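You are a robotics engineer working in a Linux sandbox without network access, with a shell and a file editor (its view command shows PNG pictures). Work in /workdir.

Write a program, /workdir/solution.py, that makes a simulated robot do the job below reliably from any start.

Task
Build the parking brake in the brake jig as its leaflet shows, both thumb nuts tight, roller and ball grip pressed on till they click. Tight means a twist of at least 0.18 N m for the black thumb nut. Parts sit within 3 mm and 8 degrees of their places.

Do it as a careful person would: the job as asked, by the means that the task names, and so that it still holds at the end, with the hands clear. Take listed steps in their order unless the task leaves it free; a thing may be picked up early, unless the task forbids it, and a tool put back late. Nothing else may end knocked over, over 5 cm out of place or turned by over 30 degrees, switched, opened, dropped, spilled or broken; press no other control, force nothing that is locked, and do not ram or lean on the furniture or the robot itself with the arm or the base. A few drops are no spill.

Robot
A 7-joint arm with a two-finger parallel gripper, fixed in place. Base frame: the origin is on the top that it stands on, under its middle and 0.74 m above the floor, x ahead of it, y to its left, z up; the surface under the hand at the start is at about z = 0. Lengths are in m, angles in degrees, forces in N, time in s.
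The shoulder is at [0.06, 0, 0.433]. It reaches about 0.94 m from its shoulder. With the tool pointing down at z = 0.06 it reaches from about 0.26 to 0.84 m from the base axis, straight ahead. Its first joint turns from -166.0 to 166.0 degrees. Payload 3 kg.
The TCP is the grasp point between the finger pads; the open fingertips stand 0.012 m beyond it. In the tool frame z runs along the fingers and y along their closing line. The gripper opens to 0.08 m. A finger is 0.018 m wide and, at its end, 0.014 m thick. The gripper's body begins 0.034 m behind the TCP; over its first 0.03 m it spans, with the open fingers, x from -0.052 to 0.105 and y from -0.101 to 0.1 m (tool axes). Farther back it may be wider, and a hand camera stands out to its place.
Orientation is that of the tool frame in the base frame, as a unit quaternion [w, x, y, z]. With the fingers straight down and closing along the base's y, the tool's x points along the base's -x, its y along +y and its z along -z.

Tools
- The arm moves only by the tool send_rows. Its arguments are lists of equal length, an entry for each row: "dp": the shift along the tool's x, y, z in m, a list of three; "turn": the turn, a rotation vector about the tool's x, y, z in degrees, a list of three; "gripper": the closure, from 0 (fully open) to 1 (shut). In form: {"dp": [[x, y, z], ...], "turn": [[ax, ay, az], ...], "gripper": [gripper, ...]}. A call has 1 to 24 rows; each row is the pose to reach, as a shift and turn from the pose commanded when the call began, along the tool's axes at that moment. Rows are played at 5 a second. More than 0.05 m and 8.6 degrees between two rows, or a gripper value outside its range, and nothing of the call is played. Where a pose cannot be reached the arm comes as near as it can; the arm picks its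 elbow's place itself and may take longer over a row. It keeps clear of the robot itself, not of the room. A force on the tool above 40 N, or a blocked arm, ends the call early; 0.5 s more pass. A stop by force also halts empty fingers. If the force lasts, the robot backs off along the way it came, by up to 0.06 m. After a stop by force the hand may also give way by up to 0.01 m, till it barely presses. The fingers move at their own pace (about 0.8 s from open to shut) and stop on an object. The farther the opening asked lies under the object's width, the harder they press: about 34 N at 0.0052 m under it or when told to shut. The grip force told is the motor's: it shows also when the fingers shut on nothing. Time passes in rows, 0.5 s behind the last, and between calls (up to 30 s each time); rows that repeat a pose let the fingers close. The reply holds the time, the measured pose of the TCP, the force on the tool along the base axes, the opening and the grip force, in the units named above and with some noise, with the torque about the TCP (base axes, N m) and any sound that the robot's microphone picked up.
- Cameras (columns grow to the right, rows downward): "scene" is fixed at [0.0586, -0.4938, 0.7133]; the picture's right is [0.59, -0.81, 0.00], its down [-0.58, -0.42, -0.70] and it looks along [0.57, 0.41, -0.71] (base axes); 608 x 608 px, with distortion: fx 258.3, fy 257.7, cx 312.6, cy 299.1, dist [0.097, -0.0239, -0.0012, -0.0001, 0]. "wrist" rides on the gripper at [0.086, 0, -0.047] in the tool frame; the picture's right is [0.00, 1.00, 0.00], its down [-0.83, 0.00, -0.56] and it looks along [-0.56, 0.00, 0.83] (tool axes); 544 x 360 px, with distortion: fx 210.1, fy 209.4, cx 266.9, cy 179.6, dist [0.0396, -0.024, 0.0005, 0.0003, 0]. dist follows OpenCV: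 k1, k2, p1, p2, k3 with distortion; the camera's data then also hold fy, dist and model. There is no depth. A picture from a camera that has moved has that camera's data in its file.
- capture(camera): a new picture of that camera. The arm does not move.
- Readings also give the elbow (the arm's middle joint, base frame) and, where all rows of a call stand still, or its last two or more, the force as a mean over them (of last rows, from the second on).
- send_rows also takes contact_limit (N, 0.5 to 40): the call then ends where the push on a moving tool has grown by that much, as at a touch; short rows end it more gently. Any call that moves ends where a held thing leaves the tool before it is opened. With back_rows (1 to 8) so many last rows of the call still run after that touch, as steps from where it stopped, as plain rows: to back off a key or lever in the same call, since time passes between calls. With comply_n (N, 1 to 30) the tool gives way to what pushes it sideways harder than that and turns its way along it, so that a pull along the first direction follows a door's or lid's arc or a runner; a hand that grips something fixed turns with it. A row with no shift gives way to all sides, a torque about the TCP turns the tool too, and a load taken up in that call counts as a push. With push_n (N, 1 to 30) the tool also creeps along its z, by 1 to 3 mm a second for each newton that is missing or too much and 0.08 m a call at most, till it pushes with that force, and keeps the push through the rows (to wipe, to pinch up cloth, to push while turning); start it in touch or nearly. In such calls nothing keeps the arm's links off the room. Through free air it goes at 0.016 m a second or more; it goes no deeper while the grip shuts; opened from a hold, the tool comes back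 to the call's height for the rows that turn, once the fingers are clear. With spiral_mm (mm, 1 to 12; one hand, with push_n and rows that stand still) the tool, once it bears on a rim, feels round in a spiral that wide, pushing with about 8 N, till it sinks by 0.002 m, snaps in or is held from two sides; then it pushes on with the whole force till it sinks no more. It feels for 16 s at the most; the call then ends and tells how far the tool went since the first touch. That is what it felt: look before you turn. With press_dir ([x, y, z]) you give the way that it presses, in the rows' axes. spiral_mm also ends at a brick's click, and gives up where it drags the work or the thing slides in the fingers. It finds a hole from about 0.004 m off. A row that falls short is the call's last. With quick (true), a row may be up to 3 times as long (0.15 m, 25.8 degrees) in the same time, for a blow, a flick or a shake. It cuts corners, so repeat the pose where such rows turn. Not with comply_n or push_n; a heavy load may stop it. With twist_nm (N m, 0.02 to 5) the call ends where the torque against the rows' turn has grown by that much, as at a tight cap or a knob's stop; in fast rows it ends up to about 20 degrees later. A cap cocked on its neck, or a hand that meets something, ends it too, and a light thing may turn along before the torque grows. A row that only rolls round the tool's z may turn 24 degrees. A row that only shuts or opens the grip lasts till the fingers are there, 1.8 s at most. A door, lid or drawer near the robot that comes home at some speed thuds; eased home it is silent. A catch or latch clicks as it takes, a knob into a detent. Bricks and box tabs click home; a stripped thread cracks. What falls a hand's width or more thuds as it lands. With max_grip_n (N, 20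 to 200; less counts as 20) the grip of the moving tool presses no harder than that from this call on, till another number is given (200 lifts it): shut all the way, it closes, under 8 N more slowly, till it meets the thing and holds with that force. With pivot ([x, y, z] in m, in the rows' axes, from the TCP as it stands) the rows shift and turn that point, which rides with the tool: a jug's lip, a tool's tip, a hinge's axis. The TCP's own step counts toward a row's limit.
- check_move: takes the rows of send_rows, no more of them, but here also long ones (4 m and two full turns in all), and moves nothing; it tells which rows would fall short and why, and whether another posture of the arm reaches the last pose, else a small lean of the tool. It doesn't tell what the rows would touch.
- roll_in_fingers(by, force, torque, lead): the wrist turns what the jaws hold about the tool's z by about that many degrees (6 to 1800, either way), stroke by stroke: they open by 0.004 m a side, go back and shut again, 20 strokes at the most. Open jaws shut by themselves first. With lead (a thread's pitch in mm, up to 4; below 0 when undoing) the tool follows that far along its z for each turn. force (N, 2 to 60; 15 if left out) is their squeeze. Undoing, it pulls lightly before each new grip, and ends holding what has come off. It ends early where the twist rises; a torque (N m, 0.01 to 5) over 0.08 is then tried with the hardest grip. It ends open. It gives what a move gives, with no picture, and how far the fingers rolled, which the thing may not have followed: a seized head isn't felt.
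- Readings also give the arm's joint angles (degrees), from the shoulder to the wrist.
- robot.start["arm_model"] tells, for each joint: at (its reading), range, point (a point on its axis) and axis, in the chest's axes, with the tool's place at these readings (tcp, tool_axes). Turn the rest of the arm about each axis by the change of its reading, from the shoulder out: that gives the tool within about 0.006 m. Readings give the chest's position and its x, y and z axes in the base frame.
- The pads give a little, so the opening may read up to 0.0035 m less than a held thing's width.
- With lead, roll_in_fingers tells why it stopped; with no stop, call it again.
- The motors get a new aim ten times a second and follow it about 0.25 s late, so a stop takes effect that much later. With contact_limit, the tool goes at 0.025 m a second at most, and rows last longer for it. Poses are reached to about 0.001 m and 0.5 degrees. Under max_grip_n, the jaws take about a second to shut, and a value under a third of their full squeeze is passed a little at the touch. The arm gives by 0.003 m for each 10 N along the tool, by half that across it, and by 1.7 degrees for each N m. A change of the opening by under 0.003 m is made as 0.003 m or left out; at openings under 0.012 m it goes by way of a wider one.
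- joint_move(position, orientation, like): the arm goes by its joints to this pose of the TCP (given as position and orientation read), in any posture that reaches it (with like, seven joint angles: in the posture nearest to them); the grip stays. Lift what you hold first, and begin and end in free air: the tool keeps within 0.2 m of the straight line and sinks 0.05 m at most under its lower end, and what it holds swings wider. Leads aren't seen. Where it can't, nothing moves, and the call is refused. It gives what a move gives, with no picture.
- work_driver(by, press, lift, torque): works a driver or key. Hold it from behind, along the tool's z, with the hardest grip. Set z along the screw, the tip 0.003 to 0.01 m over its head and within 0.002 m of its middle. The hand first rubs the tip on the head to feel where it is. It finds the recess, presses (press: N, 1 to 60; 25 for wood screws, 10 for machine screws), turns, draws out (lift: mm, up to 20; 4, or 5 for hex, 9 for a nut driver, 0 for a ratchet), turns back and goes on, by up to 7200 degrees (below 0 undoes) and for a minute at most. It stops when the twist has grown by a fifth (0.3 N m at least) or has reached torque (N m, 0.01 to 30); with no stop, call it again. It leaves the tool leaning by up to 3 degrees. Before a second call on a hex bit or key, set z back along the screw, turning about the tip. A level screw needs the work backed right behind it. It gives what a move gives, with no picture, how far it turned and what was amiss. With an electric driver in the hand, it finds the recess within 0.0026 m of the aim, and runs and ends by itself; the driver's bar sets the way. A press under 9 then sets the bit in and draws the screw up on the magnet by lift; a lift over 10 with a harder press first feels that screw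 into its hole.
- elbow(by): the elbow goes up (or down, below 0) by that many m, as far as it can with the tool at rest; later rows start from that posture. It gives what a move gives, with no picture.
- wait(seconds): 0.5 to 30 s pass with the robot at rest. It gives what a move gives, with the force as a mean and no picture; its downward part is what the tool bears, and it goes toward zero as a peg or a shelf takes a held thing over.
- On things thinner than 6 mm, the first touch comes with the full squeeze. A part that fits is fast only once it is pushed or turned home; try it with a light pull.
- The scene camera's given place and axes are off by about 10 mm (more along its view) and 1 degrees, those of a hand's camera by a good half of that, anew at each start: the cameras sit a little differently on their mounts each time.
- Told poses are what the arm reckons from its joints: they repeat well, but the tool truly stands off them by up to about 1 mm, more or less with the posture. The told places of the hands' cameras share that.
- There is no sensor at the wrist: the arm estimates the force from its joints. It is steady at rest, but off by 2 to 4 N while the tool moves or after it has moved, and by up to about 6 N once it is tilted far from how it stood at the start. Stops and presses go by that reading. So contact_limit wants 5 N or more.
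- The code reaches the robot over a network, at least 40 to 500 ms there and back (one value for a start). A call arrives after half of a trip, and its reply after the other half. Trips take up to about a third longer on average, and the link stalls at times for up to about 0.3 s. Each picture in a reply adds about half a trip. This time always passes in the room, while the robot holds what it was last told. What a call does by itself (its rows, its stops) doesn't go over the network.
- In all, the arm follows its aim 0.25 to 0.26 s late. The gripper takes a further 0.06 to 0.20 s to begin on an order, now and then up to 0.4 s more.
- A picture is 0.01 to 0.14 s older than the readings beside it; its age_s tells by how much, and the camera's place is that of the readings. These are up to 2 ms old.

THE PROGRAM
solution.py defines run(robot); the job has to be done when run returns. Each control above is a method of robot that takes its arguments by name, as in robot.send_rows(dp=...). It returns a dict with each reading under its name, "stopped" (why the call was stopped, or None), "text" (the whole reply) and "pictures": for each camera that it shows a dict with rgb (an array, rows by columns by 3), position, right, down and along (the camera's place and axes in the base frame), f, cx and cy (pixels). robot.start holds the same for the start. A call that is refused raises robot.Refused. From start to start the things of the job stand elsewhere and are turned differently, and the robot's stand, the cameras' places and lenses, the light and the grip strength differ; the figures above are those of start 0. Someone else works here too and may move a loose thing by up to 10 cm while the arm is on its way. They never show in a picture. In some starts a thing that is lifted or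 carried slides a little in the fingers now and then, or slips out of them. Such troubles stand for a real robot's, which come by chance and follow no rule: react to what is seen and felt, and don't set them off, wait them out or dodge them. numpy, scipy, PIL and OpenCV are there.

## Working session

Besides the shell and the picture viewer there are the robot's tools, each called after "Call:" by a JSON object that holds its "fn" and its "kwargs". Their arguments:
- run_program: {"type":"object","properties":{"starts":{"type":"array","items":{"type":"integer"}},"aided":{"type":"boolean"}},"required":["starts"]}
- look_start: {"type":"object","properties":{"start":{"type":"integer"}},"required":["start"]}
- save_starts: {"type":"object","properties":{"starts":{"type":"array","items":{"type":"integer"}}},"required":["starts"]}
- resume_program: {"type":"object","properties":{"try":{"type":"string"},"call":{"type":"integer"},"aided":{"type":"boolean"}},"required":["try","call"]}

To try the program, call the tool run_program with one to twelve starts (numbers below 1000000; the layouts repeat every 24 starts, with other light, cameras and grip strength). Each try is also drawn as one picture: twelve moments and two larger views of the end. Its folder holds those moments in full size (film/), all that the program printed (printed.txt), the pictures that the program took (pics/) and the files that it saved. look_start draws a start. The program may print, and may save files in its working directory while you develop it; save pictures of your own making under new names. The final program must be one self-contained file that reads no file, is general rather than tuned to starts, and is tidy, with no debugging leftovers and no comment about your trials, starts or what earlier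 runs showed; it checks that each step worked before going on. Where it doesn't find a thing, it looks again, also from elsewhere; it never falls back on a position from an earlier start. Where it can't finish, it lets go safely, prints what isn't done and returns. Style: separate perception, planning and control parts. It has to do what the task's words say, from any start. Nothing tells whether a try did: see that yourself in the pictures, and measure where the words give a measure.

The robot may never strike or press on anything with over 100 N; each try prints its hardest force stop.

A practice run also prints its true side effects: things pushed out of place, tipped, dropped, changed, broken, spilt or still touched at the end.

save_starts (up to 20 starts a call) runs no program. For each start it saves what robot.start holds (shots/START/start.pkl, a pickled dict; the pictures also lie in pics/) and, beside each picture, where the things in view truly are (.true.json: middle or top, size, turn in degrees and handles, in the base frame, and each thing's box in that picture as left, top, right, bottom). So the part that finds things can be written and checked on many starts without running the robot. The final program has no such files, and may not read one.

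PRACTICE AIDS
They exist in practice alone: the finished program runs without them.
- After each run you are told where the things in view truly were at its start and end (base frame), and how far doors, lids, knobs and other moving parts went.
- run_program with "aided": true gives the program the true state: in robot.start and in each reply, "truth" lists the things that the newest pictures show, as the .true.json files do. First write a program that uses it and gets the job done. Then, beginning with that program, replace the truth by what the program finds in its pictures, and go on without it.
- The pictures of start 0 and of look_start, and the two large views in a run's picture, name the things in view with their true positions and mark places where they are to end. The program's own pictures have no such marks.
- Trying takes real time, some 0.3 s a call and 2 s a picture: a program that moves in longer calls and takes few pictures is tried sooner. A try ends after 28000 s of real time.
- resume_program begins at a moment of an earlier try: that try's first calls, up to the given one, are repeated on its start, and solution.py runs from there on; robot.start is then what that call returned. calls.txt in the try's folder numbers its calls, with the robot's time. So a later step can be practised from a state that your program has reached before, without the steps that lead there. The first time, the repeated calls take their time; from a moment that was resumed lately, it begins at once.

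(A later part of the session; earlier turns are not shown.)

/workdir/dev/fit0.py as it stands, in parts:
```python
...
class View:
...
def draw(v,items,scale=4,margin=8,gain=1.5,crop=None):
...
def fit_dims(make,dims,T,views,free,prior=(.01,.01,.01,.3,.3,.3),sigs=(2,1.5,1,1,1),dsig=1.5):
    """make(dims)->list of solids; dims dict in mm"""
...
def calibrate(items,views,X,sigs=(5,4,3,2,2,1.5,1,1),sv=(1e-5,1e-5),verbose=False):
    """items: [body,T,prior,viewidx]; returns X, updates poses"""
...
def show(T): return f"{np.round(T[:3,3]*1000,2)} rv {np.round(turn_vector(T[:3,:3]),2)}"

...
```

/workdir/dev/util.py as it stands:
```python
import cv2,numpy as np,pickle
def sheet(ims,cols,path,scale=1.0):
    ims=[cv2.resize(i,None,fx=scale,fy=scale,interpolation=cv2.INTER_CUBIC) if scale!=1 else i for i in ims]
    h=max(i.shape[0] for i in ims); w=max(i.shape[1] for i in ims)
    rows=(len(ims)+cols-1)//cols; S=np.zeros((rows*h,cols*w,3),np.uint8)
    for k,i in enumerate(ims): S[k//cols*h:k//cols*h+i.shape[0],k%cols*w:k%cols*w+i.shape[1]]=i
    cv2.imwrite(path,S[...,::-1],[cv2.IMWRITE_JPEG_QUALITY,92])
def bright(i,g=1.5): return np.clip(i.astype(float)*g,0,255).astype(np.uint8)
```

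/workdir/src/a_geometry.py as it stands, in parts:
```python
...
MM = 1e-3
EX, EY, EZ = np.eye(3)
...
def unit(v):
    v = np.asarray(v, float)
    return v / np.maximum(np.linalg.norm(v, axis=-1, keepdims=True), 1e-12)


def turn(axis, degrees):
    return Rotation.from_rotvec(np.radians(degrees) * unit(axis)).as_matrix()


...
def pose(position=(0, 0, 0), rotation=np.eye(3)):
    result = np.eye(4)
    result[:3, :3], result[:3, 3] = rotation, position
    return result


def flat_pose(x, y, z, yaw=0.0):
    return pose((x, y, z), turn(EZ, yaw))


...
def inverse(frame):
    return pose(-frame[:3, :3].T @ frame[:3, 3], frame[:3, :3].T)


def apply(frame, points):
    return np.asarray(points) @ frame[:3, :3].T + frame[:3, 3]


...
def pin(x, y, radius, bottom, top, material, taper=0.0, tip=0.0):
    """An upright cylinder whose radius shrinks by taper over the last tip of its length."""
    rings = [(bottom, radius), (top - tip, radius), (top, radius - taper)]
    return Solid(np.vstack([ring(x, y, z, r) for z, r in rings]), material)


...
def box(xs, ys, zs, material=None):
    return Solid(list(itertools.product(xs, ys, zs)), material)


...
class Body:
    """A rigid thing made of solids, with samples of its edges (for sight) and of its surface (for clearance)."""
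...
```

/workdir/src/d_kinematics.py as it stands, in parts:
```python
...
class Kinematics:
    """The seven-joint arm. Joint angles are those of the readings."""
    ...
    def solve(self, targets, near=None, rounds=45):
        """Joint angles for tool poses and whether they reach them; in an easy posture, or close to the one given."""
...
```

Call:
{"fn": "run_program", "kwargs": {"starts": [14]}}

```text
start 14: the program ran to its end; ended at 31 s after 18 calls; force stops 0; side effects: none; picture: runs/008_start14/film.png
truly, at the start (base frame, m): studded brake mount middle [0.405, 0.137, 0.025], turned 21.0 degrees; flanged bronze bush middle [0.508, 0.407, 0.007], turned -128.0 degrees; white nylon collar middle [0.546, 0.139, 0.024], turned -2.0 degrees; flanged bronze bush middle [0.031, 0.319, 0.007], turned 98.0 degrees; white nylon collar middle [0.549, 0.194, 0.024], turned -2.0 degrees; long blue brake lever middle [0.274, 0.457, 0.012], turned -176.0 degrees; silver shoe arm middle [0.235, 0.157, 0.023], turned 16.0 degrees; orange toggle link middle [0.646, 0.133, 0.022], turned -2.0 degrees; grey brake cover middle [0.649, 0.203, 0.021], turned -2.0 degrees; black thumb nut middle [0.513, 0.476, 0.008], turned 169.0 degrees; black thumb nut middle [0.396, 0.325, 0.022], turned 149.0 degrees; red ball grip middle [0.58, 0.463, 0.015], turned 79.0 degrees; fluted shoe roller middle [0.784, 0.255, 0.011], turned -13.0 degrees; first brake kitting board middle [0.157, 0.267, 0.012], turned 17.0 degrees; brake leaflet middle [0.373, 0.638, 0.133], turned 1.0 degrees
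truly, at the end (base frame, m): studded brake mount middle [0.405, 0.137, 0.025], turned 21.0 degrees; flanged bronze bush middle [0.508, 0.407, 0.007], turned -128.0 degrees; white nylon collar middle [0.546, 0.139, 0.024], turned -2.0 degrees; flanged bronze bush middle [0.031, 0.319, 0.007], turned 98.0 degrees; white nylon collar middle [0.549, 0.194, 0.024], turned -2.0 degrees; long blue brake lever middle [0.274, 0.457, 0.012], turned -176.0 degrees; silver shoe arm middle [0.235, 0.157, 0.023], turned 16.0 degrees; orange toggle link middle [0.646, 0.133, 0.022], turned -2.0 degrees; grey brake cover middle [0.649, 0.203, 0.021], turned -2.0 degrees; black thumb nut middle [0.513, 0.476, 0.008], turned 169.0 degrees; black thumb nut middle [0.396, 0.325, 0.022], turned 149.0 degrees; red ball grip middle [0.58, 0.463, 0.015], turned 79.0 degrees; fluted shoe roller middle [0.784, 0.255, 0.011], turned -13.0 degrees; first brake kitting board middle [0.157, 0.267, 0.012], turned 17.0 degrees
[[-1.000e+00 -1.100e-03  7.000e-04  1.272e-01]
 [-1.100e-03  1.000e+00 -4.000e-04  4.663e-01]
 [-7.000e-04 -4.000e-04 -1.000e+00  3.463e-01]
 [ 0.000e+00  0.000e+00  0.000e+00  1.000e+00]] [0.1269, 0.4661, 0.346]
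2.6 True [ 11.  -3.  -0. 122.   6.  95.  10.] [14.7, -3.0, -3.5, 121.8, 6.1, 94.7, 9.7] [-0.4 -0.1 -0.3] None
4.9 True [-29. -31.   0. 170.   0.  40.  11.] [-28.8, -30.5, -0.5, 170.3, -0.3, 40.3, 10.9] [-0.4 -0.3 -0.5] None
10.2 True [ -39.  -19.   -1.  172.   -1.   28. -179.] [-36.4, -19.6, -4.3, 171.8, -3.2, 27.8, -177.8] [-0.3  0.3  0.2] None
13.3 True [  41.  -19.   -1.  172.   -1.   28. -190.] [41.2, -19.5, -1.8, 171.9, -1.5, 27.4, -189.1] [-0.2  0.2 -0.2] None
16.2 False [   1.  -17.   -1.  172.   -0.   45. -170.] [55.9, -35.5, -74.2, 173.7, -45.1, 57.2, -138.5] [0.2 0.2 0.3] None
20.4 True [  0.   9.   0. 160.   0.  46.   0.] [2.9, 9.3, -2.6, 159.8, 0.5, 45.8, -0.1] [-0.4 -0.1 -0.1] None
23.0 True [-27.  16.  11. 152.  62.  47. -73.] [-27.1, 16.3, 11.2, 152.1, 61.5, 46.7, -73.0] [-0.2 -0.5 -0.3] None
26.0 False [ -53.  -13.    5.  172.  -21.   30. -149.] [-36.6, -12.4, -14.2, 173.8, -28.7, 31.4, -144.1] [ 0.1  0.6 -0.3] None
30.5 False [  57.  -19.  -11.  172.   13.   34. -205.] [94.7, -31.0, -64.6, 173.8, -31.7, 38.0, -175.2] [-0.2  0.   0.2] None
```

```bash
cd /workdir; python3 - <<'E'
import sys; sys.path.insert(0,'dev')
from util import *
L=pickle.load(open('runs/008_start14/log.pkl','rb'))
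sheet([bright(L[i]['pic']['rgb'],1.5) for i in (0,2,3,5,7,8)],3,'dev/v/a.jpg',1.1)
E
```

```text
(no output)
```

View /workdir/dev/v/a.jpg

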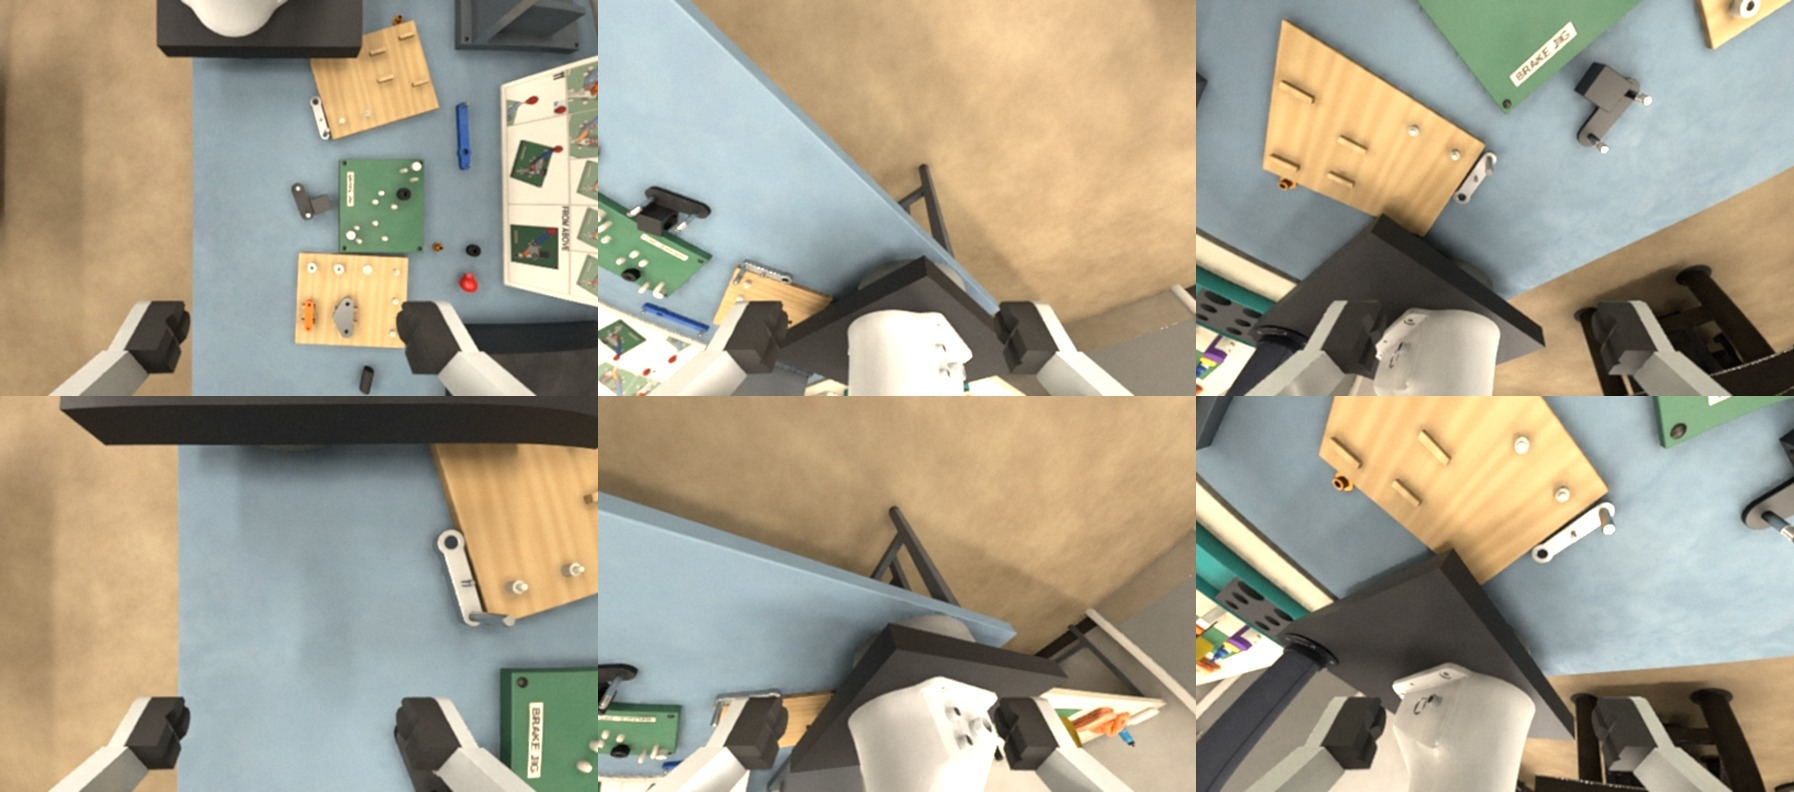

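```bash
cd /workdir/dev; export OMP_NUM_THREADS=1 OPENBLAS_NUM_THREADS=1; cat >> fit0.py <<'E'
def ray(v,u):
    K=np.array([[v.f[0],0,v.c[0]],[0,v.f[1],v.c[1]],[0,0,1]])
    x=cv2.undistortPoints(np.array([[u]],float),K,v.dist)[0,0]
    return v.pose[:3,3],v.pose[:3,:3]@unit([x[0],x[1],1])
def tri(obs):
    A=np.zeros((3,3));b=np.zeros(3)
    for v,u in obs:
        o,d=ray(v,u); M=np.eye(3)-np.outer(d,d); A+=M; b+=M@o
    return np.linalg.solve(A,b)
def onz(v,u,z):
    o,d=ray(v,u); return o+d*(z-o[2])/d[2]
E
cat > m5.py <<'E'
from fit0 import *
L=pickle.load(open('/workdir/runs/008_start14/log.pkl','rb')); V=[View(l['pic']) for l in L]
f=lambda k,x,y:(V[(0,2,3,5,7,8)[k]],((x-598*(k%3))/1.1,(y-396*(k//3))/1.1))
print(tri([f(0,362,46),f(2,1373,232),f(5,1444,565)]),tri([f(0,361,56),f(2,1381,214),f(5,1451,549)]))
print(tri([f(0,157,47),f(1,922,272),f(4,892,640),f(3,62,408)]),tri([f(0,163,56),f(1,925,257),f(4,890,624),f(3,106,445)]))
print('pole',tri([f(2,1282,335),f(5,1312,655)]))
def plate(d): return [box((d['x0'],d['x1']),(d['y0'],d['y1']),(d['z0'],d['z1']),'black')]
d=dict(x0=-200,x1=150,y0=-180,y1=180,z0=62,z1=100)
d,T,B=fit_dims(plate,d,np.eye(4),[V[i] for i in (0,2,3,5,7,8)],list(d),(1e-6,)*6,sigs=(8,6,4,3,2),dsig=30)
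ims=[]
for s in (0,9,3):
    v=View(pickle.load(open(f'/workdir/shots/{s}/start.pkl','rb'))['pictures']['scene'])
    base=Body([pin(60,0,75,100,240,'w'),box((-20,140),(-150,80),(100,112))],edge_step=.004,surface_step=.1)
    im=draw(v,[(Body(plate(d),edge_step=.004,surface_step=.1),np.eye(4)),(base,np.eye(4))],2); ims.append(im)
sheet(ims,3,'v/a.jpg',0.9)
E
python3 m5.py
```

```text
[0.14992709 0.21546677 0.10815348] [0.15347913 0.21966088 0.08668696]
[ 0.15200455 -0.13116834  0.10686251] [ 0.15041513 -0.13303537  0.08095103]
pole [-0.01215928  0.2027365   0.16104603]
{'x0': -199.01, 'x1': 147.51, 'y0': -176.82, 'y1': 186.25, 'z0': 72.68, 'z1': 107.0} med [0.81 1.04 1.03 0.26 0.62 0.73]
```

View /workdir/dev/v/a.jpg

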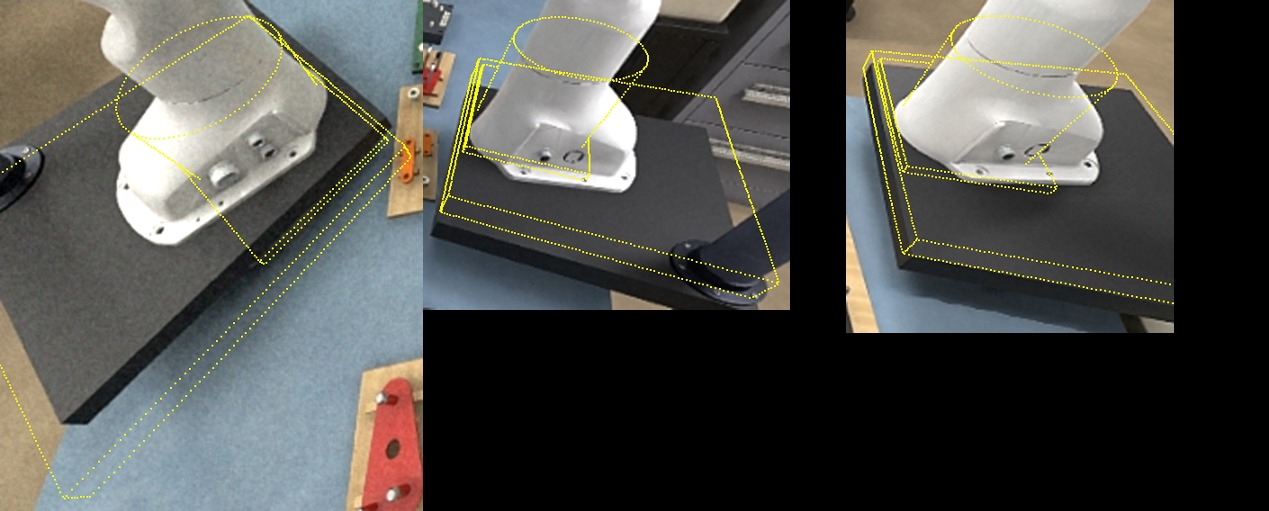

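```bash
cd /workdir/dev; export OMP_NUM_THREADS=1 OPENBLAS_NUM_THREADS=1; cat > ../src/b_shapes.py <<'E'


# ======================================================================================================================
# Shapes (mm). A part's z is up when it is built in; the jig's x runs along its label and its y towards the leaflet.
# ======================================================================================================================

JIG = Body(
    [box((-99.5, 99.5), (-87.4, 87.4), (0, 14), 'green'), box((-71.4, -0.3), (-71.7, -59.2), (13.9, 14.15), 'white')]
    + [pin(x, y, 4.5, 14, 23.4, 'white', 1.3, 3) for x, y in
       ((-26.8, -2.2), (-8.3, -15.1), (1.7, 24.3), (35.9, -15.1), (67.9, 4.6))]
    + [pin(x, y, 4, 14, 34, 'white', 1.45, 3.7) for x, y in ((-73.3, 41.2), (-55.4, 62.7), (44.5, -55), (71.8, -50.3))]
    + [pin(x, y, 8.1, 14, 25, 'white') for x, y in ((-82.2, 67.1), (60.6, -66.4))]
    + [pin(x, y, 5.2, 14, 14.8, 'black') for x in (-90, 90) for y in (-78.8, 78.8)], edge_step=1.6 * MM)
E
cat > e3.py <<'E'

import pickle
DOWN=np.diag([-1.,1,-1])
def quat(R):
    x,y,z,w=Rotation.from_matrix(R).as_quat(); return [float(w),float(x),float(y),float(z)]
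CAM=pose((.0857,0,-.0477),turn(EY,-34.2)@turn(EZ,90))
def proj(p,P):
    c=(P-p['position'])@np.c_[p['right'],p['down'],p['along']]; x=c[...,:2]/c[...,2:]; r2=np.minimum((x*x).sum(-1,keepdims=True),3)
    return x*(1+r2*(p['dist'][0]+r2*p['dist'][1]))*[p['f'],p['fy']]+[p['cx'],p['cy']]
def find_jig(p):
    xs=np.arange(0,.8,.002); ys=np.arange(-.5,.65,.002); G=np.stack(np.meshgrid(xs,ys),-1); P=np.dstack([G,np.full(G.shape[:2],.014)])
    uv=proj(p,P).astype(np.float32); im=cv2.remap(cv2.GaussianBlur(p['rgb'],(0,0),.7),uv[...,0],uv[...,1],cv2.INTER_LINEAR).astype(np.float32)+2
    g=((im[...,1]>1.12*im[...,0])&(im[...,1]>1.06*im[...,2])).astype(np.float32); best=None
    u=np.stack(np.meshgrid(np.arange(-75,76)*2.,np.arange(-75,76)*2.),-1)
    for a in range(-180,180,4):
        w=u@turn(EZ,a)[:2,:2]; m=np.maximum(abs(w[...,0])-99.5,abs(w[...,1])-87.4); t=np.where(m<0,1.,np.where(m<12,-1.,0))
        t[(abs(w[...,0]+36)<36)&(abs(w[...,1]+65.5)<6)]=-3
        s=cv2.filter2D(g,-1,t.astype(np.float32),borderType=cv2.BORDER_CONSTANT); k=np.unravel_index(s.argmax(),s.shape)
        if best is None or s[k]>best[0]: best=(s[k],flat_pose(xs[k[1]],ys[k[0]],0,a))
    return best
def run(robot):
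    K=Kinematics(robot.start); LOG=[]
    def go(C,name):
        T=C@inverse(CAM); q,ok=K.solve(T)
        if not ok[0]: return
        try: r=robot.joint_move(position=T[:3,3].tolist(),orientation=quat(T[:3,:3]),like=q[0].tolist())
        except robot.Refused as e: return
        c=robot.capture(camera='wrist'); LOG.append(dict(name=name,pic=c['pictures']['wrist'],truth=c.get('truth'))); return LOG[-1]['pic']
    def cam(target,dist,tilt,yaw):
        R=turn(EZ,yaw)@DOWN@turn(EY,34.2-tilt)@CAM[:3,:3]; return pose(np.array(target)-dist*R[:,2],R)
    s,J=find_jig(go(cam((.42,.1,0),.52,0,0),'top'))
    az=np.degrees(np.arctan2(J[1,3],J[0,3]-.06)); c=J[:3,3]
    for t,y in ((0,0),(30,-75),(0,90),(30,170),(30,60)): go(cam(c,.27,t,az+y),'jig') or go(cam(c+.05*unit(c),.27,t,az+y),'jig')
    go(cam(c,.42,0,az),'survey')
    for x,y in ((-.27,0),(-.2,.16),(.2,.16),(.27,0)):
        c=apply(J,(x,y,0)); az=np.degrees(np.arctan2(c[1],c[0]-.06))
        for t in (0,-15,15,30):
            if go(cam(c,.42,t,az),'survey'): break
    pickle.dump((J,LOG),open('log.pkl','wb'))
E
cat ../src/a_geometry.py ../src/d_kinematics.py e3.py > ../solution.py
cat > m5.py <<'E'
from fit0 import *
exec(open('../src/b_shapes.py').read()); exec(open('e3.py').read())
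L=pickle.load(open('/workdir/runs/008_start14/log.pkl','rb')); V=[View(l['pic']) for l in L]
s,J=find_jig(L[0]['pic']); print(s,show(J)); print(CAM)
def plate(d): return [box((d['x0'],d['x1']),(d['y0'],d['y1']),(d['z0'],d['z1']),'black')]
d=dict(x0=-150,x1=151,y0=-132,y1=217,z0=75,z1=102)
I=[[JIG,J,(.02,.02,.0005,.002,.002,.1),[0,3,5]]]
X=calibrate(I,V,np.eye(4),sigs=(8,6,5,4,3,2,2,1,1)); print(show(X))
d,T,B=fit_dims(plate,d,np.eye(4),[V[i] for i in (0,2,3,5,7,8)],list(d),(1e-6,)*6,sigs=(8,6,4,3,2),dsig=30)
E
python3 m5.py
```

```text
6954.0 [422. 282.   0.] rv [0. 0. 0.]
[[ 1.83648779e-16 -8.27080574e-01 -5.62083378e-01  8.57000000e-02]
 [ 1.00000000e+00  2.22044605e-16  0.00000000e+00  0.00000000e+00]
 [ 1.24807582e-16 -5.62083378e-01  8.27080574e-01 -4.77000000e-02]
 [ 0.00000000e+00  0.00000000e+00  0.00000000e+00  1.00000000e+00]]
[ 1.72 -2.59  7.13] rv [-0.41  0.04 -1.11]
{'x0': -137.57, 'x1': 151.1, 'y0': -133.0, 'y1': 218.57, 'z0': 72.48, 'z1': 105.95} med [0.94 1.03 0.76 1.14 0.8  1.25]
```

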